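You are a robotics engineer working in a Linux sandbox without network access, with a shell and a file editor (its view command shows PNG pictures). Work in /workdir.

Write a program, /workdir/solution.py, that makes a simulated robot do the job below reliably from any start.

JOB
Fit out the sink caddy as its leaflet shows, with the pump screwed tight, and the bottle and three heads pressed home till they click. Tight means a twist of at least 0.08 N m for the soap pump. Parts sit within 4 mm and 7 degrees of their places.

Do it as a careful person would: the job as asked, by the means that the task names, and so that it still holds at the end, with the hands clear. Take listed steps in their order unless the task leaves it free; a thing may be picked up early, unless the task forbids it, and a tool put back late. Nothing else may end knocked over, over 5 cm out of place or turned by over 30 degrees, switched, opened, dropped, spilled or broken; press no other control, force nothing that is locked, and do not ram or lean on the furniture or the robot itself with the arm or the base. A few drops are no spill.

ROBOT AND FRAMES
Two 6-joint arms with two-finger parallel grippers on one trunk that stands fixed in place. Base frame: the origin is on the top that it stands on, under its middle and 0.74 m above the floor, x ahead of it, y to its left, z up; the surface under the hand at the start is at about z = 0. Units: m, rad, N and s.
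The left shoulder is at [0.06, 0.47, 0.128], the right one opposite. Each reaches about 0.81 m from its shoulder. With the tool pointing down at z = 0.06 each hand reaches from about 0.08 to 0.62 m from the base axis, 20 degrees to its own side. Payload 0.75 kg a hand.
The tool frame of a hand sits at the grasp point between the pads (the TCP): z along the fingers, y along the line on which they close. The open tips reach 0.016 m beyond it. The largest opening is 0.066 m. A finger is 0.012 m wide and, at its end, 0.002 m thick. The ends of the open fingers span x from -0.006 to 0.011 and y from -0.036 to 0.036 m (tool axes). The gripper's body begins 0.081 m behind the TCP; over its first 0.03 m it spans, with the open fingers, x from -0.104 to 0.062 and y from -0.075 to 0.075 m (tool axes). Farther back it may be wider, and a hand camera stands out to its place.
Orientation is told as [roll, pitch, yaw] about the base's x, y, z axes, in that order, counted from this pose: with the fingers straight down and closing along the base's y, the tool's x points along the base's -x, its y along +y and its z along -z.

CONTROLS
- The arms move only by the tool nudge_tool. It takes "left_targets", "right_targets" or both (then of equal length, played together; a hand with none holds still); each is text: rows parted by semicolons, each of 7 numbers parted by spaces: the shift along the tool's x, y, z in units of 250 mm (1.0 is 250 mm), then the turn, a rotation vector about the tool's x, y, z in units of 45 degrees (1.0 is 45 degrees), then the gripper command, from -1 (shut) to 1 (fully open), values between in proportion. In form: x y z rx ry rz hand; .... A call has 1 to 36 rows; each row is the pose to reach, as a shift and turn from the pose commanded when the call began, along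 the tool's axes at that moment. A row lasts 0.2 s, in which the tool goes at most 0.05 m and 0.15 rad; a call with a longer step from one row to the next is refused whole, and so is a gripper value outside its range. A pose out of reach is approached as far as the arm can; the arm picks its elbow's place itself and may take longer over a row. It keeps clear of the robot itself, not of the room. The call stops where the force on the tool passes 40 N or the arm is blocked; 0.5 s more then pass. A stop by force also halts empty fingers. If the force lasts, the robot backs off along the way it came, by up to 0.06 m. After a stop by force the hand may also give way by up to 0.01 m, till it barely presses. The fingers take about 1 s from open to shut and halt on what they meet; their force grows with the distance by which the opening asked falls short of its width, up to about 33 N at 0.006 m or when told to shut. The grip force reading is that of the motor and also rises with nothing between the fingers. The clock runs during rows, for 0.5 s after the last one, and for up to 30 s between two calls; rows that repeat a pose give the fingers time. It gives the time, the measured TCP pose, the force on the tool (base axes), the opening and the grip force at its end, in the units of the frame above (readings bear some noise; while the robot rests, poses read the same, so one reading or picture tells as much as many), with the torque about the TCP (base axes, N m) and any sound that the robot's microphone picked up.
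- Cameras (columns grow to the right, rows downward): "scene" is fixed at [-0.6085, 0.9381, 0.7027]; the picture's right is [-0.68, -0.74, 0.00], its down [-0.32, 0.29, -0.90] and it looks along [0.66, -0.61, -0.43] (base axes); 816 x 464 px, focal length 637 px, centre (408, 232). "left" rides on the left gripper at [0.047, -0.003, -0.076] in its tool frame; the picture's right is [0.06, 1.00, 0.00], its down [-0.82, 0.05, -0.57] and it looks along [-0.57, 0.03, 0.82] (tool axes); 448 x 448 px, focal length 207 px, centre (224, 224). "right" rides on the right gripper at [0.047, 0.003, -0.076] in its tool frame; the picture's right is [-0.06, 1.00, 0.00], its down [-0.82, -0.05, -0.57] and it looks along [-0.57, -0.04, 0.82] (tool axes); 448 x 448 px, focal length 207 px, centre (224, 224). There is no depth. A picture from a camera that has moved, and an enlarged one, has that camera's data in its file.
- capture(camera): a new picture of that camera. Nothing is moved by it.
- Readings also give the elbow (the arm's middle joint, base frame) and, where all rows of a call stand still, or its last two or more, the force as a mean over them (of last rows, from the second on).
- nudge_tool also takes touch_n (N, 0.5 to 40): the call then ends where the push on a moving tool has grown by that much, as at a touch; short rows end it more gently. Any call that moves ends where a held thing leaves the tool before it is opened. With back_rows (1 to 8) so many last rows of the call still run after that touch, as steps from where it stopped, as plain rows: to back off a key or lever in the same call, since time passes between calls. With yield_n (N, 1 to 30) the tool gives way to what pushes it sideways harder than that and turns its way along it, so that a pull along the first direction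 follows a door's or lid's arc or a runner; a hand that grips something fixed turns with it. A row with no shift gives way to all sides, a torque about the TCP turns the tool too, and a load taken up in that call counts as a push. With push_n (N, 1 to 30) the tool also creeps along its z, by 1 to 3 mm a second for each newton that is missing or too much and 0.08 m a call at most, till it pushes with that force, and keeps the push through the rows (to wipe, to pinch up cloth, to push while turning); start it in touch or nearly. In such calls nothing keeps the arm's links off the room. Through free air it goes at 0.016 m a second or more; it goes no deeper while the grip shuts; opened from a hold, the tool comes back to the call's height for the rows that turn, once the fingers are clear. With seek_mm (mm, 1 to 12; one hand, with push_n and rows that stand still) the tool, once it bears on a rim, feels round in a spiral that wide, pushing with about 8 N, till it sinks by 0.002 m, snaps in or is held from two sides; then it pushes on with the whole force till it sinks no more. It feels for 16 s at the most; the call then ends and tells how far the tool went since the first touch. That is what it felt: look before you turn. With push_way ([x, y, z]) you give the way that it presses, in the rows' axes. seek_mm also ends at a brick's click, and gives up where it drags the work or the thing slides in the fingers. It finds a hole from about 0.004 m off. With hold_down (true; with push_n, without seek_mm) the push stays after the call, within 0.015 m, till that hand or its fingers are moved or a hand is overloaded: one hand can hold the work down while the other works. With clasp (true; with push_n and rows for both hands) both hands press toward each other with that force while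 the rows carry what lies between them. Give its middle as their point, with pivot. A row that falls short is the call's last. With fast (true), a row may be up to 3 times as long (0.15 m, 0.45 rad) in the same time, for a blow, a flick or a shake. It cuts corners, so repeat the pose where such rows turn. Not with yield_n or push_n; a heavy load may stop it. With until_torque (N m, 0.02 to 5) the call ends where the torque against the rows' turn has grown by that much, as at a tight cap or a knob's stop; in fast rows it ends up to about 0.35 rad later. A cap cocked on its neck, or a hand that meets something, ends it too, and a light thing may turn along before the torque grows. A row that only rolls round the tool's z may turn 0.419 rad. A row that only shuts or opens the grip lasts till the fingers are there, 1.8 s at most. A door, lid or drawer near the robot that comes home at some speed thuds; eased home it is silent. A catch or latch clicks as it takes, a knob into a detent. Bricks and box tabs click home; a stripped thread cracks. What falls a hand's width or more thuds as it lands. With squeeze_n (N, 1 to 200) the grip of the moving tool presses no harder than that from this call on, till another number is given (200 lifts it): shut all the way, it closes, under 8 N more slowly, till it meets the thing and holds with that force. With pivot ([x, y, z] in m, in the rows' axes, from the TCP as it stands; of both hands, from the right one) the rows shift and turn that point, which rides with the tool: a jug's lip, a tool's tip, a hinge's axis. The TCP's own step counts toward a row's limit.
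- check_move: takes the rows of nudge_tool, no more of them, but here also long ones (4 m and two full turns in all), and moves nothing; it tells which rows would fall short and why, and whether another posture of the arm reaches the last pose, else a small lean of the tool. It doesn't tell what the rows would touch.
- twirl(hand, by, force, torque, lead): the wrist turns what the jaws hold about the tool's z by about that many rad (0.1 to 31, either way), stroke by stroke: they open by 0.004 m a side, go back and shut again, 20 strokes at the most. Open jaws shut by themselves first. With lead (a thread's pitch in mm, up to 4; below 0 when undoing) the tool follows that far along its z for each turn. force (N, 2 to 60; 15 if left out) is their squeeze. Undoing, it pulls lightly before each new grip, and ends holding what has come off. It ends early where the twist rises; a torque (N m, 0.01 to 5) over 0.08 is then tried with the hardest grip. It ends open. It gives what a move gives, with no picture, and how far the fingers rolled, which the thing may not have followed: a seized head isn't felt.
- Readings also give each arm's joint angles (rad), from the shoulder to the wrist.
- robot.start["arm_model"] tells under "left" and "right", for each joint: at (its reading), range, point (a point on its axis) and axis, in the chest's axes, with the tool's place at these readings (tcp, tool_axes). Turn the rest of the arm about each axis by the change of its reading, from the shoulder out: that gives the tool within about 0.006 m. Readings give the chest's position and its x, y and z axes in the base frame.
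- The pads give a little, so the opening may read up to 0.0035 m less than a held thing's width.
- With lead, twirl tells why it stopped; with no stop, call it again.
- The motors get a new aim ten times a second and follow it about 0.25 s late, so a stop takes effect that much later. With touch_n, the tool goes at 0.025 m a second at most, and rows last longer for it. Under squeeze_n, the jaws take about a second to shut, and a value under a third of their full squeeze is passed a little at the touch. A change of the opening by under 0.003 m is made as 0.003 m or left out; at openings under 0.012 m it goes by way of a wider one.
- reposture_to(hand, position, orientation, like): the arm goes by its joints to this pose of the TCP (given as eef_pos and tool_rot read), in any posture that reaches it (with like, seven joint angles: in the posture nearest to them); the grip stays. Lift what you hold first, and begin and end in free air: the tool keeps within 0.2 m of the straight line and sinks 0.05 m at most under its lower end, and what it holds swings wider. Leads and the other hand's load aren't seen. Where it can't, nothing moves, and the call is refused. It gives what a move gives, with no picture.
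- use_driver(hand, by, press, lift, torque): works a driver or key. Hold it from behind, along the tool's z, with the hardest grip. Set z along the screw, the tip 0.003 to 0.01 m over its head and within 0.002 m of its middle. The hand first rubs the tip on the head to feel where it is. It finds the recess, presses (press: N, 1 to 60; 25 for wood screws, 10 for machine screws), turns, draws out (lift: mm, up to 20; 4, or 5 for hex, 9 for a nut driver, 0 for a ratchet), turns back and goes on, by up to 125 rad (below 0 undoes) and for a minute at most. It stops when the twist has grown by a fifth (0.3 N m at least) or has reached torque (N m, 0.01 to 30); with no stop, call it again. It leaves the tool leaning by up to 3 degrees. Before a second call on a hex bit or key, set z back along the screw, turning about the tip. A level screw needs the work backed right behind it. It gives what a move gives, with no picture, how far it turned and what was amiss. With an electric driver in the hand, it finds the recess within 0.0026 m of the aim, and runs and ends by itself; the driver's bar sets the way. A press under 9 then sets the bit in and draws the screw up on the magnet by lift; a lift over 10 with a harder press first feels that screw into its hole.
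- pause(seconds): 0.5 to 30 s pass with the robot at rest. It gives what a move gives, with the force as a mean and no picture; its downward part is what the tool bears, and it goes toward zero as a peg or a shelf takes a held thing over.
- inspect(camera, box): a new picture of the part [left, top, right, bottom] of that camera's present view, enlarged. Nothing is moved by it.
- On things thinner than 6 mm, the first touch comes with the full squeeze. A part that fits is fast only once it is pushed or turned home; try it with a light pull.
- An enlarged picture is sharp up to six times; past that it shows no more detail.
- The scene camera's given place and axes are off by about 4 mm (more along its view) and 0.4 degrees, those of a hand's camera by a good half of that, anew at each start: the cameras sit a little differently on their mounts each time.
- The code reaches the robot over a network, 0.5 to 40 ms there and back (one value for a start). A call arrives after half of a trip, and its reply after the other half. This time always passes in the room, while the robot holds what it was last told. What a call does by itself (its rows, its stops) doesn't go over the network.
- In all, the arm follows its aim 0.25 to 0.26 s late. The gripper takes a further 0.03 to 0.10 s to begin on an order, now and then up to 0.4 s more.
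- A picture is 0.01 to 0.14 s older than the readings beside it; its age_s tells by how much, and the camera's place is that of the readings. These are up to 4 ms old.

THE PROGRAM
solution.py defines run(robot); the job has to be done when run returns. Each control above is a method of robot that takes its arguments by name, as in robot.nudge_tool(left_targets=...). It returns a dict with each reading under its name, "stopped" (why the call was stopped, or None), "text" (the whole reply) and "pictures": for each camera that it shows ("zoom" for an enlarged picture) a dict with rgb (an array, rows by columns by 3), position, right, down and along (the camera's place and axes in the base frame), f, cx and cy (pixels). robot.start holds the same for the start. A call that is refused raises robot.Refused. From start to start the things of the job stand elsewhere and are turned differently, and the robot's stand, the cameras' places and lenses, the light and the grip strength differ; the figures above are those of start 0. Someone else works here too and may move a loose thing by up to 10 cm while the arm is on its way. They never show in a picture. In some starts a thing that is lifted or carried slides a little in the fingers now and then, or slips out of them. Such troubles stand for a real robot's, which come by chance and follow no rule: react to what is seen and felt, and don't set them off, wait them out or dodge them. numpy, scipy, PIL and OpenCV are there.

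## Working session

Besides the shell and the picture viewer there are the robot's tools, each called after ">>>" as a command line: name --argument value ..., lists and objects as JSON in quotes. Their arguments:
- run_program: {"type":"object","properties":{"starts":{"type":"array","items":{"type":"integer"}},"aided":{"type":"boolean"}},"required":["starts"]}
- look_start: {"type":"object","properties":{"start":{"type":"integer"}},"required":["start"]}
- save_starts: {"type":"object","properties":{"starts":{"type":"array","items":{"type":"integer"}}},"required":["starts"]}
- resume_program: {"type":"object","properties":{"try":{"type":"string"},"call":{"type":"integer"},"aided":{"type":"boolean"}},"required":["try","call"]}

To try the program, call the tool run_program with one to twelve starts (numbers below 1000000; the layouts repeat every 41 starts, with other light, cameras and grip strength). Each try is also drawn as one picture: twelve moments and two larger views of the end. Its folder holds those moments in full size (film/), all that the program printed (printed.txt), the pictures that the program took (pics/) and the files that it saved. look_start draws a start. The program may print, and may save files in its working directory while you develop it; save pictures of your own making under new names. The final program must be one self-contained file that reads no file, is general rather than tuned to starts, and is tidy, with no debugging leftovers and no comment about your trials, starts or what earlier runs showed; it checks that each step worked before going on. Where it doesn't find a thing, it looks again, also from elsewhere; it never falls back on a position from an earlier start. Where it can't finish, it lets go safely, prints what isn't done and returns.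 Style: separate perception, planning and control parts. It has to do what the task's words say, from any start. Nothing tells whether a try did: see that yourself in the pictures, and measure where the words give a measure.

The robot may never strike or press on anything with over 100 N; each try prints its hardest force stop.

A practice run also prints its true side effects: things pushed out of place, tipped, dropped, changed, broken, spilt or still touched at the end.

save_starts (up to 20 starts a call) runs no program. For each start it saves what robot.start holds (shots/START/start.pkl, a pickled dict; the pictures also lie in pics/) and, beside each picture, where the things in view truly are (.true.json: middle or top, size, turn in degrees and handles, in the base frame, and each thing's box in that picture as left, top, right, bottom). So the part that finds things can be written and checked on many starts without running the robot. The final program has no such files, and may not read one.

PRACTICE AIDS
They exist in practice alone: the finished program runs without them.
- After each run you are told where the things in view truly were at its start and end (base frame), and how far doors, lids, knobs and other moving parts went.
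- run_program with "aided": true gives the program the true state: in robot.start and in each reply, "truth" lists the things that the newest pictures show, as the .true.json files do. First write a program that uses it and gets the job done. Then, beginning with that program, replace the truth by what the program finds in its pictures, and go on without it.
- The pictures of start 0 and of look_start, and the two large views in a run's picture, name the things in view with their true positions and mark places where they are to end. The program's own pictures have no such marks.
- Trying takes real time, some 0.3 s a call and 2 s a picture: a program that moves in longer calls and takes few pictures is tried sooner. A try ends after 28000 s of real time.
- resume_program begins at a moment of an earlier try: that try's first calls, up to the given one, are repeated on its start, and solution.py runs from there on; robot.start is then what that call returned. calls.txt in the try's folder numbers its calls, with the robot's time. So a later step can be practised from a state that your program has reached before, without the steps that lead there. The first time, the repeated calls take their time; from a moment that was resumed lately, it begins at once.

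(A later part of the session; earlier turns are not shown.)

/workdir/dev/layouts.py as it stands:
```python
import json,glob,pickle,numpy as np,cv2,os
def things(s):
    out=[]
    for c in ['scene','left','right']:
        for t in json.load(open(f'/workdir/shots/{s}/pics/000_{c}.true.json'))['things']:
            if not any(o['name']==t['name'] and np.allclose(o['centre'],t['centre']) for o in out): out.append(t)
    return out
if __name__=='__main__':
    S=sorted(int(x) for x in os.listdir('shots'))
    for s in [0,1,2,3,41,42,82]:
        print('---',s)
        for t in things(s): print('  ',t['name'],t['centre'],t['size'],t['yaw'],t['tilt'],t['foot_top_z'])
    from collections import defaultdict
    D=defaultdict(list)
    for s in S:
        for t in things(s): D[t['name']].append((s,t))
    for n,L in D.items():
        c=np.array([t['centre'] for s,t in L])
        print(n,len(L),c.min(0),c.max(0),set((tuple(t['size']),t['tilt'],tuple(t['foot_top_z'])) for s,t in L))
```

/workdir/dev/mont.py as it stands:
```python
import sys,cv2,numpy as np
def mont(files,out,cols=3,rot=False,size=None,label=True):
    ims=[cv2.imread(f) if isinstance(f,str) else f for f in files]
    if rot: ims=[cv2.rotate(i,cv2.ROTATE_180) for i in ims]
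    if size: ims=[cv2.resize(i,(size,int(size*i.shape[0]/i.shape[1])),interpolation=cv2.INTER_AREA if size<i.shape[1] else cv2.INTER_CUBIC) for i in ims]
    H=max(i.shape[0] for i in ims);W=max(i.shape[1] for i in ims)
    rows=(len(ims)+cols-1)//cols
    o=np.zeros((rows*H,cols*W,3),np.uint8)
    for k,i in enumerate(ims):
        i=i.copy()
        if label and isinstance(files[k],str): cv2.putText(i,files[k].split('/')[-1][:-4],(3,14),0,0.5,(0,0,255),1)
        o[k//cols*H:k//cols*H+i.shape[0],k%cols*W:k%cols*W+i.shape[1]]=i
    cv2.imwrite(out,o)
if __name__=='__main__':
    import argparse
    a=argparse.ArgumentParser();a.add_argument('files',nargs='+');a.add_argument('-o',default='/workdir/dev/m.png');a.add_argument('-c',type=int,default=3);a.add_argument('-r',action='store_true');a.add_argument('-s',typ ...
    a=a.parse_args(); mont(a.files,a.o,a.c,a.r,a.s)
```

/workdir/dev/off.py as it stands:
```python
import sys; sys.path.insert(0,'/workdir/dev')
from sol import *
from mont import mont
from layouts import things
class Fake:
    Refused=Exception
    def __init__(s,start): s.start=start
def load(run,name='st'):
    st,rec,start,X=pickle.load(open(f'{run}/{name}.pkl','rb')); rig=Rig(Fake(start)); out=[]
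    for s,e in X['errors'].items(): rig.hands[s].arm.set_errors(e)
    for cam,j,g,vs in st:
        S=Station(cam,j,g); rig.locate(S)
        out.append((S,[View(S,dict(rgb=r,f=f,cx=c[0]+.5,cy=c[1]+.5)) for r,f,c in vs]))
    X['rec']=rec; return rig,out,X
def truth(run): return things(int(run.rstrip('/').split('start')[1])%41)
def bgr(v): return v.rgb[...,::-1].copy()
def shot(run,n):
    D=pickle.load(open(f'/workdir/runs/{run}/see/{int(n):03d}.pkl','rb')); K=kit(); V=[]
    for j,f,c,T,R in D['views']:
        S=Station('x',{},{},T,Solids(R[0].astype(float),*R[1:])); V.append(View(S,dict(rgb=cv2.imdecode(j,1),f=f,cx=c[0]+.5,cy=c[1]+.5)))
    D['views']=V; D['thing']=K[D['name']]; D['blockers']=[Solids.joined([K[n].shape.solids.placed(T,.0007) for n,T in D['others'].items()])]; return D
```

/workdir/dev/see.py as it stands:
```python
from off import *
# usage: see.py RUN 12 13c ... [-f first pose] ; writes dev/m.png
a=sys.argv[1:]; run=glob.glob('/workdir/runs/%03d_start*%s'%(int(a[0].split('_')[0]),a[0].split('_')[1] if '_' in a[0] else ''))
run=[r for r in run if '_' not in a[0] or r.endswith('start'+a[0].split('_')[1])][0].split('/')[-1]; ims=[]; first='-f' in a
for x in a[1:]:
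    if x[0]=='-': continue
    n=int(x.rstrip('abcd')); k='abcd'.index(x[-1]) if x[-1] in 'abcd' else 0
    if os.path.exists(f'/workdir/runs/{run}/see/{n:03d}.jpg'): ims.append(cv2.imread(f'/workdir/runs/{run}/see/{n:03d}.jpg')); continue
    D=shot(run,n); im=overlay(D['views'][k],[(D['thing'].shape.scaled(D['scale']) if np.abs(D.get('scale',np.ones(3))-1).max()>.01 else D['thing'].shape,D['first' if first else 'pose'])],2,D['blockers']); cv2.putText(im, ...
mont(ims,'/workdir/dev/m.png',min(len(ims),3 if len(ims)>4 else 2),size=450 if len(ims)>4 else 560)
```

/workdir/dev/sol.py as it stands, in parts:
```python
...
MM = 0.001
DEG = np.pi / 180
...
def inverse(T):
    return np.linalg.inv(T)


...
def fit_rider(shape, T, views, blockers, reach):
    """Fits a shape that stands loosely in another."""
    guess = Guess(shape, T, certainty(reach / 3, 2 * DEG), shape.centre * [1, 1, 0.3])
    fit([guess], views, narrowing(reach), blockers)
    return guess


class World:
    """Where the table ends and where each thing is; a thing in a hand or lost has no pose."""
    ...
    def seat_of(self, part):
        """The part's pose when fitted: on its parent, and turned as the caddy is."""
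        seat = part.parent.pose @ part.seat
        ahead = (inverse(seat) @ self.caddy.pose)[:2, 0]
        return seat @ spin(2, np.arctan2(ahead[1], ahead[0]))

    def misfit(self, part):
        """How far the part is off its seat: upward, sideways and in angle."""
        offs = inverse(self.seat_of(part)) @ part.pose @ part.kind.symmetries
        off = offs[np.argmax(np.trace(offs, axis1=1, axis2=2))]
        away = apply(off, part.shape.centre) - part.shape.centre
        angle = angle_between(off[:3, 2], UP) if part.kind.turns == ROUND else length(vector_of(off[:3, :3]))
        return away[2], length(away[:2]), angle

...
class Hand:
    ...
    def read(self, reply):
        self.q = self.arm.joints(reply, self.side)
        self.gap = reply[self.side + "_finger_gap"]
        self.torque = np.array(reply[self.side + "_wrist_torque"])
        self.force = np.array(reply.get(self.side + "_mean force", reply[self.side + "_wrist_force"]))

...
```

```bash
cd /workdir && awk '/CHECKPOINT second divider/{p=1} /CHECKPOINT bottle/{p=0} p' runs/061_start18/log.txt | grep -v "   at \|   bear" | cut -c1-150 | tail -62
```

```text
   misfit [5.86 2.71 0.91]
CHECKPOINT released 250 t 403.7 cpu 40
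TROUBLE 250 the second divider does not sit right yet
CHECKPOINT second divider 250 t 403.7 cpu 40
   reseat right lean 14 up 0.0 cost 0.08 [335.04 -86.27  74.1 ]
  [31] second divider sup 0.89 seen 144 moved [ 0.9 -0.1  1.2] mm [ 0.1  0.6 -0.1] deg
   call 253 check_move None {'every row is in reach': ''}
  [32] second divider sup 0.93 seen 90 moved [-0.4  0.   0. ] mm [-0.2 -1.1  0.1] deg
   eased in [-0.81 -0.14 -1.09] [ 0.3  1.2 -0.1]
   grasp gap 0.0027
   lifted 15.0 [ 4.   1.4 -5.1]
  [33] snap down
  [34] caddy sup 0.99 seen 1248 moved [ 0.3 -0.1  0. ] mm [ 0.  0. -0.] deg
  [35] caddy sup 0.99 seen 1755 moved [-0.1 -0.1  0.2] mm [0.1 0.1 0. ] deg
  [36] second divider sup 0.96 seen 155 moved [-0. -0. -0.] mm [-0. -0. -0.] deg
   misfit [6.59 1.6  1.27]
CHECKPOINT released 284 t 451.5 cpu 45
TROUBLE 284 the second divider does not sit right yet
CHECKPOINT second divider 284 t 451.5 cpu 45
   reseat right lean 16 up 0.0 cost 0.09 [329.84 -85.68  74.74]
  [37] second divider sup 0.87 seen 104 moved [-0.2 -0.2 -0.5] mm [-0.2  0.1  0. ] deg
   call 288 check_move None {'every row is in reach': ''}
  [38] second divider sup 0.93 seen 152 moved [ 0.1 -0.2  0.6] mm [ 0.2  0.1 -0.2] deg
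   eased in [-0.23 -0.33 -0.64] [0.3 1.1 1.2]
   grasp gap 0.0027
   lifted 14.6 [ 0.2 -0.4 -1.9]
  [39] snap down
  [40] caddy sup 0.91 seen 1776 moved [-0.3 -0.4 -0. ] mm [ 0. -0.  0.] deg
  [41] caddy sup 0.94 seen 2442 moved [ 0.1 -0.1 -0.1] mm [ 0.1 -0.2  0. ] deg
  [42] second divider sup 1.00 seen 200 moved [ 0.2 -0.5 -0.5] mm [-0.7  0.8  0.1] deg
   misfit [4.16 3.27 0.98]
CHECKPOINT released 315 t 500.3 cpu 50
TROUBLE 315 the second divider does not sit right yet
CHECKPOINT second divider 315 t 500.3 cpu 50
   reseat right lean 1 up 0.0 cost 0.26 [310.75 -85.92  71.66]
  [43] second divider sup 1.00 seen 144 moved [0.2 0.  0.6] mm [-0.   0.3 -0. ] deg
   call 318 check_move None {'every row is in reach': ''}
  [44] second divider sup 1.00 seen 100 moved [-0.5 -0.7 -0.6] mm [-1.  -0.  -0.1] deg
   eased in [ 0.44 -0.04  0.32] [-1.7 -2.6  0. ]
   grasp gap 0.003
   lifted 11.3 [-3.4  0.9 -3.7]
  [45] snap down
  [46] caddy sup 0.86 seen 1486 moved [-0.1 -0.1 -0. ] mm [ 0.  -0.   0.1] deg
  [47] caddy sup 0.89 seen 2090 moved [ 0.1 -0.1 -0.1] mm [ 0.1 -0.3  0. ] deg
  [48] second divider sup 1.00 seen 283 moved [-0.6  0.   0.7] mm [-0.   0.5 -0. ] deg
   misfit [4.48 2.44 0.45]
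CHECKPOINT released 348 t 545.5 cpu 54
TROUBLE 348 the second divider does not sit right yet
CHECKPOINT second divider 348 t 545.5 cpu 54
   reseat right lean 1 up 0.0 cost 0.24 [311.58 -85.57  71.92]
  [49] second divider sup 0.95 seen 80 moved [1.8 0.2 0.7] mm [-0.1  1.4 -0. ] deg
   call 352 check_move None {'every row is in reach': ''}
  [50] second divider sup 0.89 seen 106 moved [-0.3  0.2  0.7] mm [ 0.1  0.1 -0. ] deg
   eased in [-0.67  0.19 -0.87] [ 0.1  1.3 -1.2]
   grasp gap 0.0027
   lifted 15.3 [-0.4  0.7 -2.5]
  [51] snap down
  [52] caddy sup 0.99 seen 1390 moved [0.  0.6 0. ] mm [ 0.   0.  -0.1] deg
  [53] caddy sup 0.99 seen 1948 moved [-0.  -0.1  0.2] mm [ 0.1  0.1 -0. ] deg
  [54] second divider sup 1.00 seen 156 moved [ 0.7  0.  -1.9] mm [-0.1 -1.3 -0.1] deg
   misfit [1.48 0.75 2.35]
CHECKPOINT released 383 t 600.3 cpu 59
```

```bash
cd /workdir && awk '/CHECKPOINT second divider 2(50|84)/{p=1} /CHECKPOINT second divider 315/{p=0} p' runs/061_start18/log.txt | grep "   bear\|lifted\|misfit\|reseat" | cut -c1-110; awk '/CHECKPOINT second divider/{p=1} /CHECKPOINT second divider 250/{p=0} p' runs/061_start18/log.txt | grep  "   at \|   bear\|seat" | cut -c1-110 | tail -22; rm -f dev/m.png; python3 dev/see.py 061_start18 33 36 36b 42
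```

```text
   reseat right lean 14 up 0.0 cost 0.08 [335.04 -86.27  74.1 ]
   lifted 15.0 [ 4.   1.4 -5.1]
   bear 2.0 [ 1.68 -1.08 11.94] [-0.1  1.2  1.2] 0.0027
   bear 2.0 [ 1.75 -0.81  9.45] [0.5 0.9 1.5] 0.0027
   bear 2.0 [ 2.04 -0.94  8.39] [0.7 1.4 5.1] 0.0027
   bear 2.0 [ 2.39 -1.19  7.86] [ 0.3 -0.4  5. ] 0.0027
   bear 3.5 [ 2.37 -0.8   7.53] [ 0.5 -1.1  4.8] 0.0027
   bear 5.0 [ 2.77 -0.86  6.86] [0.2 0.5 5.9] 0.0027
   bear 0.5 [ 2.77 -0.76  6.85] [0.62 0.47 2.7 ] 0.0027
   misfit [6.59 1.6  1.27]
   reseat right lean 16 up 0.0 cost 0.09 [329.84 -85.68  74.74]
   lifted 14.6 [ 0.2 -0.4 -1.9]
   bear 2.0 [ 0.15 -0.58 11.66] [ 0.  -0.4  0.2] 0.0027
   bear 2.0 [-0.33 -0.6   8.43] [1.5 1.1 0.7] 0.0027
   bear 2.0 [ 0.16 -0.2   7.07] [-1.6 -1.1  4.2] 0.0027
   bear 2.0 [0.27 0.35 6.83] [-0.6 -0.6  5. ] 0.0027
   bear 3.5 [-0.13 -0.34  6.36] [-2.3 -2.4  6.5] 0.0027
   bear 5.0 [-0.13  0.27  6.3 ] [-1.6 -0.8 12.5] 0.0027
   bear 0.5 [-0.35 -0.26  6.31] [-1.03 -1.93  2.23] 0.0027
   misfit [4.16 3.27 0.98]
   at 0.0 [-0.09  0.76 58.91] [-0.5 -0.6  1.4]
   at -3.0 [-0.38  0.5  53.16] [0.2 0.5 0.5]
   bear 2.0 [ 0.48 -1.67 50.96] [-0.3 -0.5  0.6] 0.0392
   bear 2.0 [ 0.85  0.1  46.56] [-0.6 -0.2  0.3] 0.0392
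   bear 2.0 [-0.54 -0.17 40.05] [0.9 0.4 0.5] 0.0392
   bear 2.0 [-0.16 -0.8  34.44] [-0.9 -1.  -0.4] 0.0392
   bear 2.0 [ 0.   -0.13 27.07] [-0.5 -0.7 -0.3] 0.0392
   bear 2.0 [-0.8  -0.72 19.24] [-0.7 -0.7 -0.1] 0.0392
   bear 2.0 [ 0.27 -0.28 16.86] [-0.1 -0.3  0.5] 0.0392
   bear 2.0 [-0.91 -0.52 14.98] [-0.7 -0.4  0.1] 0.0392
   bear 2.0 [ 0.76  0.42 12.85] [-0.9 -1.5 -1. ] 0.0392
   bear 2.0 [ 1.62  1.27 11.22] [-0.4 -0.5  0.2] 0.0392
   bear 2.0 [ 0.15 -0.48  8.37] [-0.5  0.2  0.8] 0.0392
   bear 2.0 [-0.76 -0.03  6.48] [-1.  -1.4 -0.9] 0.0392
   bear 2.0 [-0.39 -0.42  4.59] [ 0.4 -0.6  0.3] 0.0392
   bear 2.0 [-0.53 -0.7   3.18] [-1.3 -1.7 -0.1] 0.0392
   bear 2.0 [0.7  0.1  1.47] [ 0.5 -0.6 -0.1] 0.0392
   bear 2.0 [1.23 1.58 0.17] [-0.8 -0.3  3.2] 0.0392
   bear 2.0 [ 0.56 -0.35 -1.79] [-0.7  0.3  1.5] 0.0392
   bear 2.0 [ 0.47  1.09 -2.71] [-0.3  0.3  3.6] 0.0392
   bear 2.0 [-0.42 -0.94 -3.87] [0.6 0.5 3.4] 0.0392
   bear 2.0 [-0.21  0.04 -4.38] [ 0.8 -1.2  2.6] 0.0394Traceback (most recent call last):
  File "/workdir/dev/see.py", line 4, in <module>
    run=[r for r in run if '_' not in a[0] or r.endswith('start'+a[0].split('_')[1])][0].split('/')[-1]; ims=[]; first='-f' in a
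        ~~~~~~~~~~~~~~~~~~~~~~~~~~~~~~~~~~~~~~~~~~~~~~~~~~~~~~~~~~~~~~~~~~~~~~~~~~~~~^^^
IndexError: list index out of range
```

View /workdir/dev/m.png

```text
The path /workdir/dev/m.png does not exist. Please provide a valid path.
```

```bash
cd /workdir && head -8 dev/see.py; awk '/CHECKPOINT second divider/{p=1} /released 250/{p=0} p' runs/061_start18/log.txt | awk '/CHECKPOINT bottle/{exit} {print}' | grep  "   at \|   bear\|seat" | cut -c1-110 | head -24; python3 dev/see.py 61_18 33 36 36b 42
```

```text
from off import *
# usage: see.py RUN 12 13c ... [-f first pose] ; writes dev/m.png
a=sys.argv[1:]; run=glob.glob('/workdir/runs/%03d_start*%s'%(int(a[0].split('_')[0]),a[0].split('_')[1] if '_' in a[0] else ''))
run=[r for r in run if '_' not in a[0] or r.endswith('start'+a[0].split('_')[1])][0].split('/')[-1]; ims=[]; first='-f' in a
for x in a[1:]:
    if x[0]=='-': continue
    n=int(x.rstrip('abcd')); k='abcd'.index(x[-1]) if x[-1] in 'abcd' else 0
    if os.path.exists(f'/workdir/runs/{run}/see/{n:03d}.jpg'): ims.append(cv2.imread(f'/workdir/runs/{run}/see/{n:03d}.jpg')); continue
   route second divider seat 0.9
   route second divider seat 0.79
   seat left lean 30 up 0.0 cost 0.79 [333.09 -84.55  67.36]
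   at 4.0 [ 0.28 -0.58 38.26] [-0.9  0.1 -1.3]
   at 0.0 [-0.75  0.38 31.24] [ 2.2 -5.2  0.6]
   at -3.0 [-0.72  0.15 25.82] [ 0.9 -2.4 -1.2]
   bear 2.0 [-0.58 -0.21 20.37] [ 0.9 -0.4  1.4] 0.0027
   bear 2.0 [-0.67  0.97 17.68] [-0.2  4.  -1.4] 0.0027
   bear 2.0 [-0.82  0.87 16.63] [-1.5  5.2 -1.7] 0.0027
   bear 2.0 [-1.13  1.01 16.43] [-2.1  4.3 -0.7] 0.0027
   bear 3.5 [-1.61  0.9   8.48] [ 2.2 -1.6 -2.2] 0.0027
   bear 2.0 [-1.5   1.07  3.11] [ 0.2  1.8 -5.1] 0.0027
   bear 2.0 [-1.5   0.62  0.68] [-0.6  1.3  0. ] 0.0027
   bear 2.0 [-0.79 -0.3   0.53] [ 1.2 -4.3  6.3] 0.0027
   bear 0.5 [-0.96 -0.36  4.04] [-1.61  5.39 -0.72] 0.0027
   reseat right lean 2 up 0.0 cost 0.11 [336.01 -84.41  75.98]
   bear 2.0 [ 0.72 -1.36 12.58] [0.4 0.2 3.8] 0.0027
   bear 2.0 [ 0.99 -1.34 11.99] [-1.1 -1.4  1.6] 0.0027
   bear 3.5 [ 0.99 -2.17  9.71] [ 0.5 -0.6  3.8] 0.0027
   bear 2.4 [ 1.43 -2.18  7.9 ] [-0.6 -1.2  1.4] 0.0027
   bear 2.0 [ 1.69 -1.63  7.28] [1.5 1.  5.5] 0.0027
   bear 3.5 [ 1.9  -2.04  6.78] [1.1 0.4 5.5] 0.0027
   bear 5.0 [ 2.51 -2.22  5.93] [-0.2  0.   6.4] 0.0027
   bear 4.6 [ 2.81 -1.69  5.25] [ 1.5  1.2 10.3] 0.0027
```

View /workdir/dev/m.png

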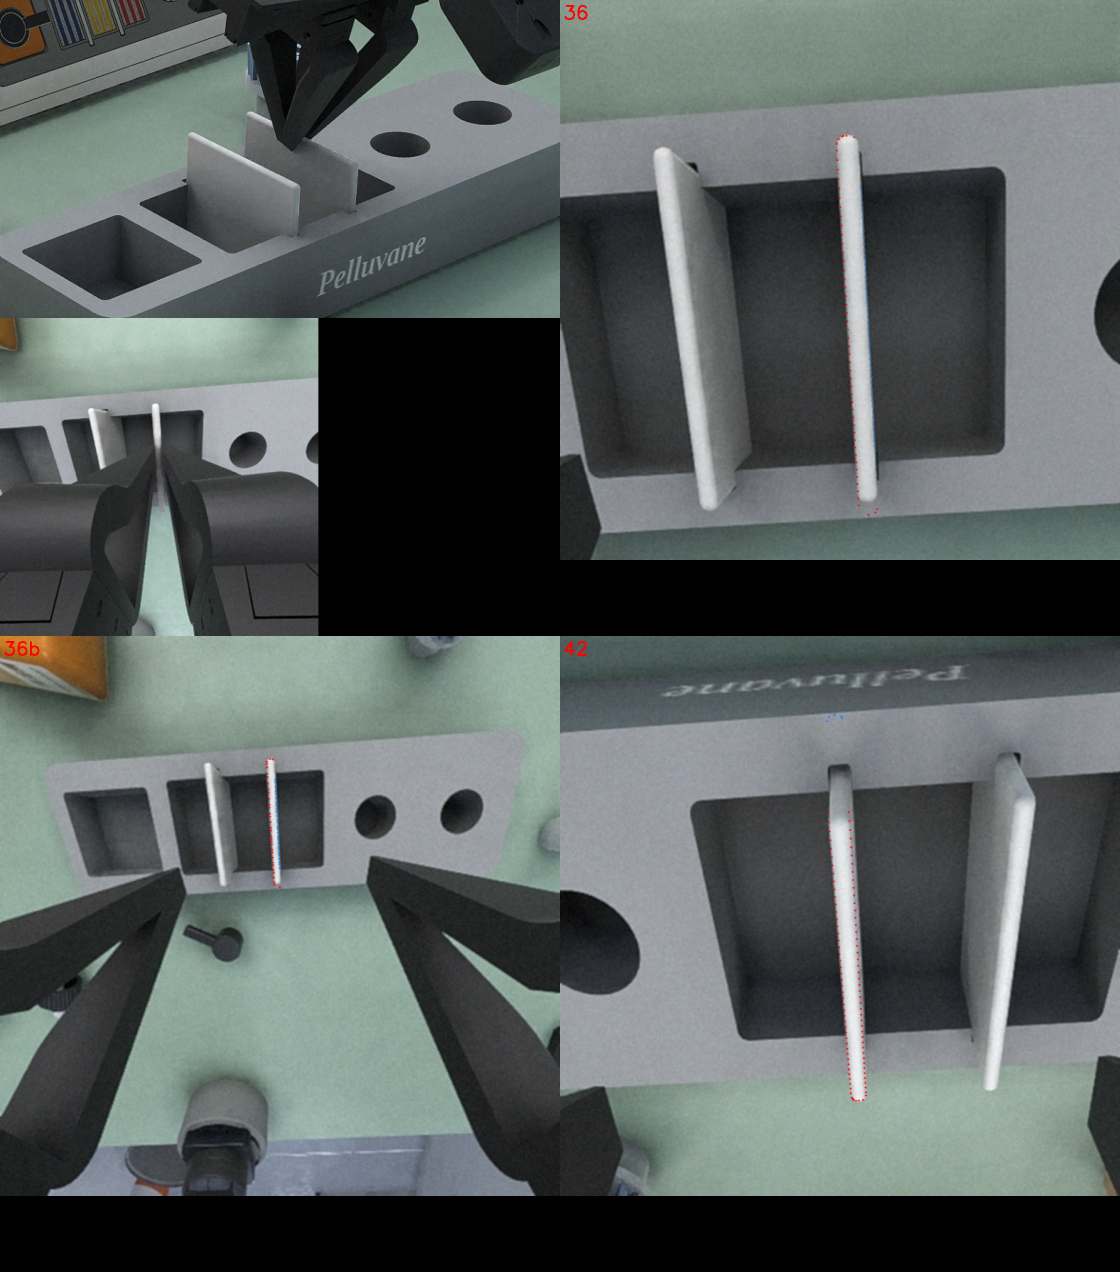

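```bash
cd /workdir && grep -n "misfit" runs/061_start18/log.txt | head -3; sed -n '/^def best_view/,/^$/p;/^def viewpoints/,/^$/p' dev/src/50_space.py; grep -h -A12 "CHECKPOINT picked" runs/06[01]*/log.txt >/dev/null; for r in runs/06[01]*; do awk '/^CHECKPOINT/ && !/picked|released/{c=$2" "$3} /misfit/ && c~/divider/{printf "%s ", $0}' $r/log.txt | sed 's/misfit//g; s/  */ /g'; echo; done; sed -n '/^class Guess/,$p' dev/src/30_vision.py
```

```text
71:   misfit [-0.09  0.66  0.55]
106:   misfit [7.5  1.28 2.14]
132:   misfit [5.86 2.71 0.91]
def viewpoints(space, point, distances, tilts, margin=20 * MM):
    """Postures that show the point in the part of the hand camera's picture that the fingers
    leave free, with their camera poses. tilts are angles of sight from the vertical."""
    quarter = np.arange(12) * 30 * DEG
    heading, tilt, roll, distance = np.array([
        (h, t, r, d) for t in tilts for h in (quarter if t else [0.0]) for r in quarter for d in distances]).T
    sight = spin(2, heading) @ spin(1, tilt) @ spin(2, roll) @ DOWNWARD
    tools = sight @ spin(1, 8 * DEG)
    tools[:, :3, 3] = point - sight[:, :3, 2] * distance[:, None] - tools[:, :3, :3] @ space.arm.mount[:3, 3]
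    q, room = space.arm.solve(tools)
    q, tools = q[room > 0.1], tools[room > 0.1]
    free = space.allows(q, margin)
    return q[free], tools[free] @ space.arm.mount

def best_view(space, q_now, points, blockers, beside=None):
    """A posture that shows the points from the side, past the blockers. beside is the place of
    another camera whose line of sight should be crossed."""
    centre = points.mean(0)
    q, cameras = viewpoints(space, centre, (0.2, 0.27, 0.35, 0.45, 0.56), np.array([25, 45, 60, 72]) * DEG)
    if not len(q):
        raise Trouble("there is no place to look from")
    eyes, which = np.unique(cameras[:, :3, 3].round(4), axis=0, return_inverse=True)
    sight = unit(eyes - centre)
    merit = 3 * np.array([1 - blockers.hide(points, eye).mean() for eye in eyes]) \
        - 1.5 * length(eyes - centre) - np.abs(sight[:, 2] - 0.55)
    if beside is not None:
        merit += length(np.cross(sight, unit(beside - centre)))
    return q[np.argmax(merit[which] - 0.12 * travel(q - q_now))]
 [0.22 0.04 0.9 ] [2.67 3.47 2.3 ] [1.12 0.99 1.01] 
 [0.28 0.66 0.39] [0.43 0.87 0.88] 
 [-0.04 0.7 0.73] [1.24 2.65 2.14] 
 [0.05 0.59 0.23] [0.39 1.74 3.83] 
 [0.38 0.62 0.64] [0.47 0.23 0.4 ] 
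 [-0.19 0.4 0.21] [-0.09 0.67 0.35] 
 [0.49 0.46 0.57] [0.18 0.78 0.44] 
 [0.31 0.69 0.28] [0.38 0.31 0.82] 
 [-0.41 0.47 0.21] [0.1 0.67 0.65] 
 [-0.02 0.5 0.62] [0.32 0.83 0.28] 
 [-0.12 0.85 0.52] [1.88 1.76 2.23] 
 [-0.09 0.66 0.55] [7.5 1.28 2.14] [5.86 2.71 0.91] [6.59 1.6 1.27] [4.16 3.27 0.98] [4.48 2.44 0.45] [1.48 0.75 2.35] 
 [-0.21 1.21 1.81] [-0.43 0.06 0.59] 
 [0.2 0.76 0.59] [0.25 1.13 0.68] 
 [0.15 0.68 0.96] [0.1 0.56 0.66] 
 [-0.34 0.45 1. ] [0.64 0.53 0.3 ] 
 [0.57 0.07 0.47] [0.43 0.65 0.71] 
 [-0.35 0.43 0.63] [0.87 1.54 1.71] 
 [0.29 0.29 0.47] [0.27 0.31 0.77] 

class Guess:
    """A shape's pose while it is being fitted. prior tells how sure the first pose is, for
    shifts of the pivot (own frame) and turns about it. Fitting fills in the rest."""
    shape: Shape
    pose: np.ndarray
    prior: np.ndarray
    pivot: np.ndarray = None
    support: float = 0.0
    seen: float = 0.0
    doubt: np.ndarray = None

    def __post_init__(self):
        self.pivot = self.shape.centre if self.pivot is None else np.asarray(self.pivot, float)
        self.first = self.frame  #DEV

    @property
    def frame(self):
        return self.pose @ shift(*self.pivot)

    def spread(self, point):
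        """The largest standard deviation of a point (own frame) in any direction."""
        lever = np.c_[np.eye(3), np.cross(np.eye(3), self.pose[:3, :3] @ (point - self.pivot)).T]
        return np.sqrt(np.linalg.eigvalsh(lever @ self.doubt @ lever.T)[-1])


class Match:
    """The edges of one guess in one view, each with the picture's edges near it."""

    def __init__(self, guess, view, blockers, reach):
        self.guess, self.view = guess, view
        self.spacing = max(2 * MM, 3 * view.pixel_size(guess.frame[:3, 3]), guess.shape.radius / 45)
        points, ways = guess.shape.outline(guess.pose, view.eye, self.spacing)
        seen = view.shows(apply(guess.pose, points), blockers)
        self.points, ways = points[seen], ways[seen]
        if len(self.points):
            self.pixels, depth = view.project(apply(guess.pose, self.points))
            ahead = view.project(apply(guess.pose, self.points + 1e-4 * ways))[0]
            self.normals = unit(ahead - self.pixels)[:, ::-1] * [-1, 1]
            self.scale = depth / view.focal
            self.offsets, self.merits = edges_near(view, self.pixels, self.normals, reach / self.scale)

    def pull(self, width):
        """Per sample: the miss (m), how well it is matched, its standard deviation, the point
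        and the direction in which moving the point changes the miss."""
        camera = self.view.station.pose
        points = apply(self.guess.pose, self.points)
        pixels = self.view.project(points)[0]
        misses = (self.offsets - np.sum((pixels - self.pixels) * self.normals, 1)[:, None]) \
            * self.scale[:, None]
        noise = np.hypot(0.45 * self.scale, 0.25 * MM)
        weights = self.merits * np.exp(-0.5 * (misses / np.maximum(width, 1.2 * noise)[:, None]) ** 2)
        total = weights.sum(1)
        depthwise = -np.sum(self.normals * (pixels - self.view.centre), 1) / self.view.focal
        return (np.sum(weights * misses, 1) / (total + 1e-9), total / (total + 0.12),
                np.maximum(noise, width), points, np.c_[self.normals, depthwise] @ camera[:3, :3].T)


def fit(guesses, views, reaches, blockers=(), loose=None):
    """Moves the guesses, and the stations in loose (station: prior), till the edges agree.
    Each of the reaches is one round with edges sought that far. Returns, per loose station,
    the information that the pictures gave about it."""
    loose = loose or {}
    slots = {item: slice(6 * i, 6 * i + 6) for i, item in enumerate([*guesses, *loose])}
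    priors = {**{g: g.prior for g in guesses}, **loose}
    frame = lambda item: item.pose if item in loose else item.frame
    origins = {item: frame(item) for item in slots}
    for reach in reaches:
        solids = {g: g.shape.solids.placed(g.pose, 0.7 * MM) for g in guesses}
        matches = [Match(g, view, [*blockers, *(solids[o] for o in guesses if o is not g)], reach)
                   for g in guesses for view in views]
        matches = [m for m in matches if len(m.points)]
        for width in reach * np.array([0.5, 0.4, 0.3, 0.25, 0.2]):
            evidence, push = np.zeros((6 * len(slots),) * 2), np.zeros(6 * len(slots))
            for match in matches:
                miss, matched, noise, points, ways = match.pull(width)
                J = np.zeros((len(miss), len(push)))
                for item, sign in ((match.guess, 1), (match.view.station, -1)):
                    if item in slots:
                        J[:, slots[item]] = sign * np.c_[ways, np.cross(points - frame(item)[:3, 3], ways)]
                weighted = J.T * (0.3 * matched / noise ** 2)
                evidence += weighted @ J
                push += weighted @ miss
            total = evidence.copy()
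            for item, slot in slots.items():
                total[slot, slot] += priors[item]
                push[slot] -= priors[item] @ twist_between(origins[item], frame(item))
            step = np.linalg.solve(total, push)
            for item, slot in slots.items():
                moved = nudged(frame(item), step[slot])
                item.pose = moved if item in loose else moved @ shift(*-item.pivot)
    doubt = np.linalg.inv(total)
    for g in guesses:
        marks = [(m.pull(0.5 * MM)[1], m.spacing) for m in matches if m.guess is g]
        g.seen = sum(len(a) * spacing for a, spacing in marks)
        g.support = sum(np.sum(a > 0.5) * spacing for a, spacing in marks) / max(g.seen, 1e-9)
        g.doubt = doubt[slots[g], slots[g]]
    return {station: evidence[slots[station], slots[station]] for station in loose}
```

```bash
cd /workdir && python3 - <<'E'
import pickle
TT=pickle.load(open('runs/061_start18/truths.pkl','rb'))
last=None
for n,T in TT:
    if 190<n<390:
        d=[(t['centre'],t['yaw'],t['tilt']) for t in T if t['name']=='caddy divider' and abs(t['centre'][1]+0.083)<0.01]+[(t['centre'],t['yaw']) for t in T if t['name']=='sink caddy']
        if d!=last and len(d)>1: print(n,d); last=d
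E
sed -n 95,106p runs/061_start18/log.txt | cut -c1-140; rm -f dev/m.png; python3 dev/see.py 61_18 24 24c 30 30c
```

```text
191 [([0.335, -0.082, 0.076], -91.0, 0), ([0.335, -0.086, 0.021], -91.0)]
192 [([0.334, -0.082, 0.069], -91.0, 0), ([0.335, -0.086, 0.021], -91.0)]
193 [([0.334, -0.081, 0.064], -91.0, 0), ([0.335, -0.086, 0.021], -91.0)]
194 [([0.334, -0.082, 0.058], -91.0, 1), ([0.335, -0.086, 0.021], -91.0)]
195 [([0.334, -0.081, 0.055], -91.0, 1), ([0.335, -0.086, 0.021], -91.0)]
197 [([0.334, -0.081, 0.054], -91.0, 1), ([0.334, -0.086, 0.021], -91.0)]
198 [([0.334, -0.081, 0.046], -91.0, 1), ([0.334, -0.086, 0.021], -91.0)]
199 [([0.334, -0.081, 0.041], -91.0, 1), ([0.334, -0.086, 0.021], -91.0)]
200 [([0.334, -0.081, 0.038], -91.0, 1), ([0.334, -0.086, 0.021], -91.0)]
201 [([0.334, -0.082, 0.038], -91.0, 0), ([0.334, -0.086, 0.021], -91.0)]
202 [([0.334, -0.082, 0.042], -91.0, 0), ([0.334, -0.086, 0.021], -91.0)]
205 [([0.334, -0.082, 0.038], -91.0, 0), ([0.334, -0.086, 0.021], -91.0)]
226 [([0.334, -0.082, 0.041], -91.0, 3), ([0.334, -0.086, 0.021], -91.0)]
227 [([0.334, -0.082, 0.041], -91.0, 4), ([0.334, -0.086, 0.021], -91.0)]
228 [([0.331, -0.083, 0.045], -91.0, 4), ([0.332, -0.088, 0.021], -91.0)]
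229 [([0.331, -0.082, 0.047], -91.0, 4), ([0.332, -0.088, 0.021], -91.0)]
230 [([0.331, -0.083, 0.045], -91.0, 4), ([0.332, -0.088, 0.021], -91.0)]
231 [([0.331, -0.083, 0.044], -91.0, 4), ([0.332, -0.088, 0.021], -91.0)]
232 [([0.331, -0.083, 0.042], -91.0, 3), ([0.332, -0.088, 0.021], -91.0)]
233 [([0.331, -0.083, 0.04], -91.0, 3), ([0.332, -0.088, 0.021], -91.0)]
234 [([0.331, -0.083, 0.039], -91.0, 3), ([0.332, -0.088, 0.021], -91.0)]
235 [([0.331, -0.083, 0.039], -91.0, 2), ([0.332, -0.088, 0.021], -91.0)]
236 [([0.331, -0.083, 0.038], -91.0, 1), ([0.332, -0.088, 0.021], -91.0)]
237 [([0.331, -0.083, 0.038], -91.0, 0), ([0.332, -0.088, 0.021], -91.0)]
239 [([0.331, -0.083, 0.038], -91.0, 0), ([0.332, -0.087, 0.021], -91.0)]
264 [([0.331, -0.083, 0.043], -91.0, 1), ([0.332, -0.087, 0.021], -91.0)]
265 [([0.331, -0.083, 0.043], -91.0, 1), ([0.332, -0.088, 0.021], -91.0)]
266 [([0.331, -0.084, 0.044], -91.0, 3), ([0.332, -0.088, 0.021], -91.0)]
267 [([0.331, -0.084, 0.046], -91.0, 3), ([0.332, -0.088, 0.021], -91.0)]
268 [([0.331, -0.084, 0.043], -91.0, 3), ([0.332, -0.088, 0.021], -91.0)]
269 [([0.331, -0.083, 0.04], -91.0, 3), ([0.332, -0.088, 0.021], -91.0)]
270 [([0.331, -0.083, 0.039], -91.0, 2), ([0.332, -0.088, 0.021], -91.0)]
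271 [([0.331, -0.084, 0.039], -91.0, 1), ([0.332, -0.088, 0.021], -91.0)]
272 [([0.331, -0.083, 0.039], -91.0, 1), ([0.332, -0.088, 0.021], -91.0)]
273 [([0.331, -0.083, 0.038], -91.0, 1), ([0.332, -0.088, 0.021], -91.0)]
277 [([0.331, -0.083, 0.038], -91.0, 0), ([0.332, -0.088, 0.021], -91.0)]
295 [([0.331, -0.083, 0.038], -90.0, 1), ([0.332, -0.088, 0.021], -91.0)]
296 [([0.332, -0.083, 0.041], -90.0, 1), ([0.332, -0.088, 0.021], -91.0)]
297 [([0.332, -0.083, 0.042], -90.0, 1), ([0.332, -0.088, 0.021], -91.0)]
298 [([0.332, -0.083, 0.044], -90.0, 1), ([0.332, -0.088, 0.021], -91.0)]
299 [([0.333, -0.083, 0.046], -91.0, 1), ([0.332, -0.088, 0.021], -91.0)]
300 [([0.332, -0.083, 0.043], -90.0, 1), ([0.332, -0.088, 0.021], -91.0)]
301 [([0.332, -0.083, 0.04], -90.0, 1), ([0.332, -0.088, 0.021], -91.0)]
302 [([0.332, -0.083, 0.039], -90.0, 1), ([0.332, -0.088, 0.021], -91.0)]
303 [([0.332, -0.083, 0.038], -90.0, 1), ([0.332, -0.088, 0.021], -91.0)]
304 [([0.332, -0.083, 0.038], -90.0, 0), ([0.332, -0.088, 0.021], -91.0)]
328 [([0.332, -0.083, 0.038], -91.0, 1), ([0.332, -0.088, 0.021], -91.0)]
330 [([0.332, -0.083, 0.04], -91.0, 0), ([0.332, -0.088, 0.021], -91.0)]
331 [([0.332, -0.083, 0.044], -90.0, 1), ([0.332, -0.088, 0.021], -91.0)]
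332 [([0.333, -0.083, 0.045], -91.0, 1), ([0.332, -0.088, 0.021], -91.0)]
333 [([0.332, -0.084, 0.041], -91.0, 1), ([0.332, -0.088, 0.021], -91.0)]
334 [([0.332, -0.084, 0.039], -91.0, 1), ([0.332, -0.088, 0.021], -91.0)]
335 [([0.332, -0.083, 0.038], -91.0, 1), ([0.332, -0.088, 0.021], -91.0)]
336 [([0.332, -0.083, 0.038], -91.0, 0), ([0.332, -0.088, 0.021], -91.0)]
341 [([0.332, -0.083, 0.038], -91.0, 1), ([0.332, -0.088, 0.021], -91.0)]
342 [([0.332, -0.083, 0.038], -91.0, 0), ([0.332, -0.088, 0.021], -91.0)]
362 [([0.332, -0.083, 0.038], -91.0, 1), ([0.332, -0.088, 0.021], -91.0)]
363 [([0.332, -0.083, 0.041], -91.0, 1), ([0.332, -0.088, 0.021], -91.0)]
364 [([0.332, -0.083, 0.043], -90.0, 1), ([0.332, -0.088, 0.021], -91.0)]
365 [([0.332, -0.083, 0.046], -90.0, 1), ([0.332, -0.088, 0.021], -91.0)]
366 [([0.332, -0.083, 0.048], -91.0, 1), ([0.332, -0.088, 0.021], -91.0)]
367 [([0.331, -0.084, 0.045], -91.0, 1), ([0.332, -0.088, 0.021], -91.0)]
368 [([0.331, -0.084, 0.042], -91.0, 1), ([0.332, -0.088, 0.021], -91.0)]
369 [([0.331, -0.084, 0.04], -91.0, 1), ([0.332, -0.088, 0.021], -91.0)]
370 [([0.331, -0.084, 0.039], -91.0, 1), ([0.332, -0.088, 0.021], -91.0)]
371 [([0.331, -0.083, 0.039], -90.0, 1), ([0.332, -0.088, 0.021], -91.0)]
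372 [([0.331, -0.083, 0.038], -91.0, 1), ([0.332, -0.088, 0.021], -91.0)]
377 [([0.331, -0.083, 0.038], -91.0, 0), ([0.332, -0.088, 0.021], -91.0)]
   bear 2.0 [-0.82  0.87 16.63] [-1.5  5.2 -1.7] 0.0027
   bear 2.0 [-1.13  1.01 16.43] [-2.1  4.3 -0.7] 0.0027
   bear 3.5 [-1.61  0.9   8.48] [ 2.2 -1.6 -2.2] 0.0027
   bear 2.0 [-1.5   1.07  3.11] [ 0.2  1.8 -5.1] 0.0027
   bear 2.0 [-1.5   0.62  0.68] [-0.6  1.3  0. ] 0.0027
   bear 2.0 [-0.79 -0.3   0.53] [ 1.2 -4.3  6.3] 0.0027
   bear 0.5 [-0.96 -0.36  4.04] [-1.61  5.39 -0.72] 0.0027
  [21] snap down
  [22] caddy sup 0.99 seen 1738 moved [-0.6  0.3 -0. ] mm [ 0.  0. -0.] deg
  [23] caddy sup 0.99 seen 2624 moved [ 0.1 -0.1 -0.3] mm [0.1 0.  0. ] deg
  [24] second divider sup 0.84 seen 537 moved [-0.  -0.6 -0.3] mm [-1.5  0.2  0.1] deg
   misfit [7.5  1.28 2.14]
```

View /workdir/dev/m.png

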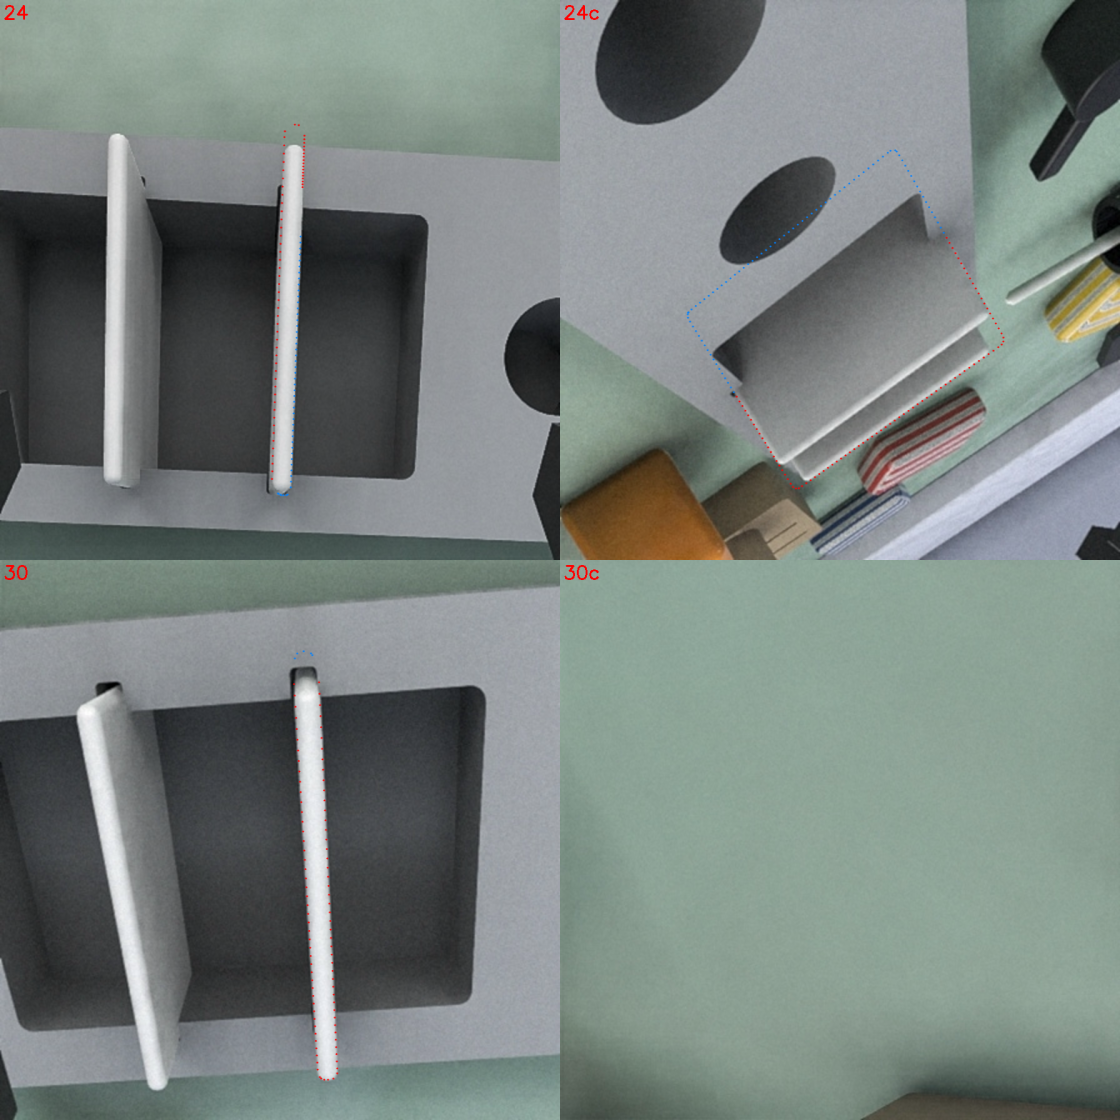

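```bash
cd /workdir && tail -n +9 dev/see.py; cat dev/off.py
```

```text
    D=shot(run,n); im=overlay(D['views'][k],[(D['thing'].shape.scaled(D['scale']) if np.abs(D.get('scale',np.ones(3))-1).max()>.01 else D['thing'].shape,D['first' if first else 'pose'])],2,D['blockers']); cv2.putText(im,x,(5,30),0,1,(0,0,255),2); ims.append(im)
mont(ims,'/workdir/dev/m.png',min(len(ims),3 if len(ims)>4 else 2),size=450 if len(ims)>4 else 560)
import sys; sys.path.insert(0,'/workdir/dev')
from sol import *
from mont import mont
from layouts import things
class Fake:
    Refused=Exception
    def __init__(s,start): s.start=start
def load(run,name='st'):
    st,rec,start,X=pickle.load(open(f'{run}/{name}.pkl','rb')); rig=Rig(Fake(start)); out=[]
    for s,e in X['errors'].items(): rig.hands[s].arm.set_errors(e)
    for cam,j,g,vs in st:
        S=Station(cam,j,g); rig.locate(S)
        out.append((S,[View(S,dict(rgb=r,f=f,cx=c[0]+.5,cy=c[1]+.5)) for r,f,c in vs]))
    X['rec']=rec; return rig,out,X
def truth(run): return things(int(run.rstrip('/').split('start')[1])%41)
def bgr(v): return v.rgb[...,::-1].copy()
def shot(run,n):
    D=pickle.load(open(f'/workdir/runs/{run}/see/{int(n):03d}.pkl','rb')); K=kit(); V=[]
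    for j,f,c,T,R in D['views']:
        S=Station('x',{},{},T,Solids(R[0].astype(float),*R[1:])); V.append(View(S,dict(rgb=cv2.imdecode(j,1),f=f,cx=c[0]+.5,cy=c[1]+.5)))
    D['views']=V; D['thing']=K[D['name']]; D['blockers']=[Solids.joined([K[n].shape.solids.placed(T,.0007) for n,T in D['others'].items()])]; return D
```

```bash
cd /workdir && cat > dev/t40.py <<'E'
from off import *
import re
for run in sorted(glob.glob('/workdir/runs/06[01]_*')):
    L=open(run+'/log.txt').read(); out=[]
    for m in re.finditer(r'\[(\d+)\] ([a-z ]+) sup.*\n   misfit (.*)',L):
        D=shot(run.split('/')[-1],m[1]); W=World()
        for n,T in D['others'].items(): W.things[n].pose=T
        p=W.things[m[2]]; p.pose=D['pose']; old=np.array(W.misfit(p))/[MM,MM,DEG]
        seats=W.seat_of(p)@p.kind.symmetries; seat=seats[np.argmax(np.trace(inverse(p.pose)@seats,axis1=1,axis2=2))]
        a=fit_rider(p.shape,p.pose,D['views'],D['blockers'],5*MM); b=fit_rider(p.shape,seat,D['views'],D['blockers'],4*MM)
        p.pose=b.pose; new=np.array(W.misfit(p))/[MM,MM,DEG]
        if np.abs(old-new).max()>1.5: out.append('   %s %s: %s %.2f | seat %s %.2f'%(m[1],m[2],old.round(1),a.support,new.round(1),b.support))
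    print(run[-11:]); print(*out,sep='\n') if out else 0
E
cd dev; python3 t40.py
```

```text
060_start10
   24 second divider: [2.7 3.5 2.3] 0.96 | seat [-0.2  0.9  0.1] 0.97
   53 pump: [6.2 0.3 0.9] 0.90 | seat [1.6 2.  2.2] 0.65
060_start11
060_start12
060_start13
   24 second divider: [0.4 1.7 3.8] 0.96 | seat [0.3 0.9 0.6] 0.92
   47 pump: [7.8 2.4 0.6] 0.95 | seat [-2.5  0.8  2.1] 0.40
060_start14
   167 red pad: [0.1 2.3 0.7] 0.98 | seat [-0.2  1.   2.7] 0.95
060_start15
060_start16
060_start17
   169 red pad: [-1.1  0.7  4. ] 0.93 | seat [-1.   1.7  2.3] 0.94
/060_start8
/060_start9
   74 bottle: [-0.1  1.4  3.9] 1.00 | seat [-0.2  0.5  1.6] 1.00
   138 blue pad: [-0.3  1.5  1.9] 0.87 | seat [-0.7  1.7  0.4] 0.86
061_start12
   47 pump: [6.5 0.3 0.4] 0.94 | seat [-0.1  0.3  0.1] 0.43
   143 blue pad: [-0.2  2.6  3.2] 0.97 | seat [-0.1  2.1  1.5] 0.97
061_start18
   24 second divider: [7.5 1.3 2.1] 0.79 | seat [-0.2  0.6  0.3] 0.95
   30 second divider: [5.9 2.4 0.9] 0.99 | seat [0.8 0.4 0.4] 1.00
   36 second divider: [6.6 1.7 1.3] 0.96 | seat [-0.3  0.6  0.7] 1.00
   42 second divider: [4.2 3.1 1. ] 1.00 | seat [-0.1  0.5  0.8] 1.00
   48 second divider: [4.5 2.3 0.5] 1.00 | seat [0.7 0.3 0.5] 1.00
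   54 second divider: [1.5 0.7 2.4] 1.00 | seat [-0.3  0.4  0.5] 1.00
   176 yellow pad: [3.2 5.5 9.3] 0.91 | seat [0.6 1.9 2.3] 0.91
061_start19
061_start20
   47 pump: [5.7 0.5 0.5] 0.94 | seat [3.4 2.1 2. ] 0.74
061_start21
   71 pump head: [7.1 0.8 0.8] 0.95 | seat [4.6 0.3 1.8] 0.73
   78 pump head: [6.5 1.1 7.7] 0.92 | seat [2.1 2.2 5.3] 0.86
   84 pump head: [2.5 2.3 8. ] 0.88 | seat [-0.1  0.9  6.7] 0.93
   175 yellow pad: [0.7 2.1 3. ] 0.97 | seat [0.6 1.8 1.2] 0.96
061_start23
   52 pump: [6.3 0.3 0.2] 0.96 | seat [0.3 0.4 0.6] 0.50
061_start24
   55 pump: [6.2 0.6 0.9] 0.94 | seat [-0.   0.3  0.2] 0.44
061_start25
   52 pump: [6.1 0.1 0.9] 0.91 | seat [1.9 1.6 1.8] 0.65
061_start26
061_start27
```

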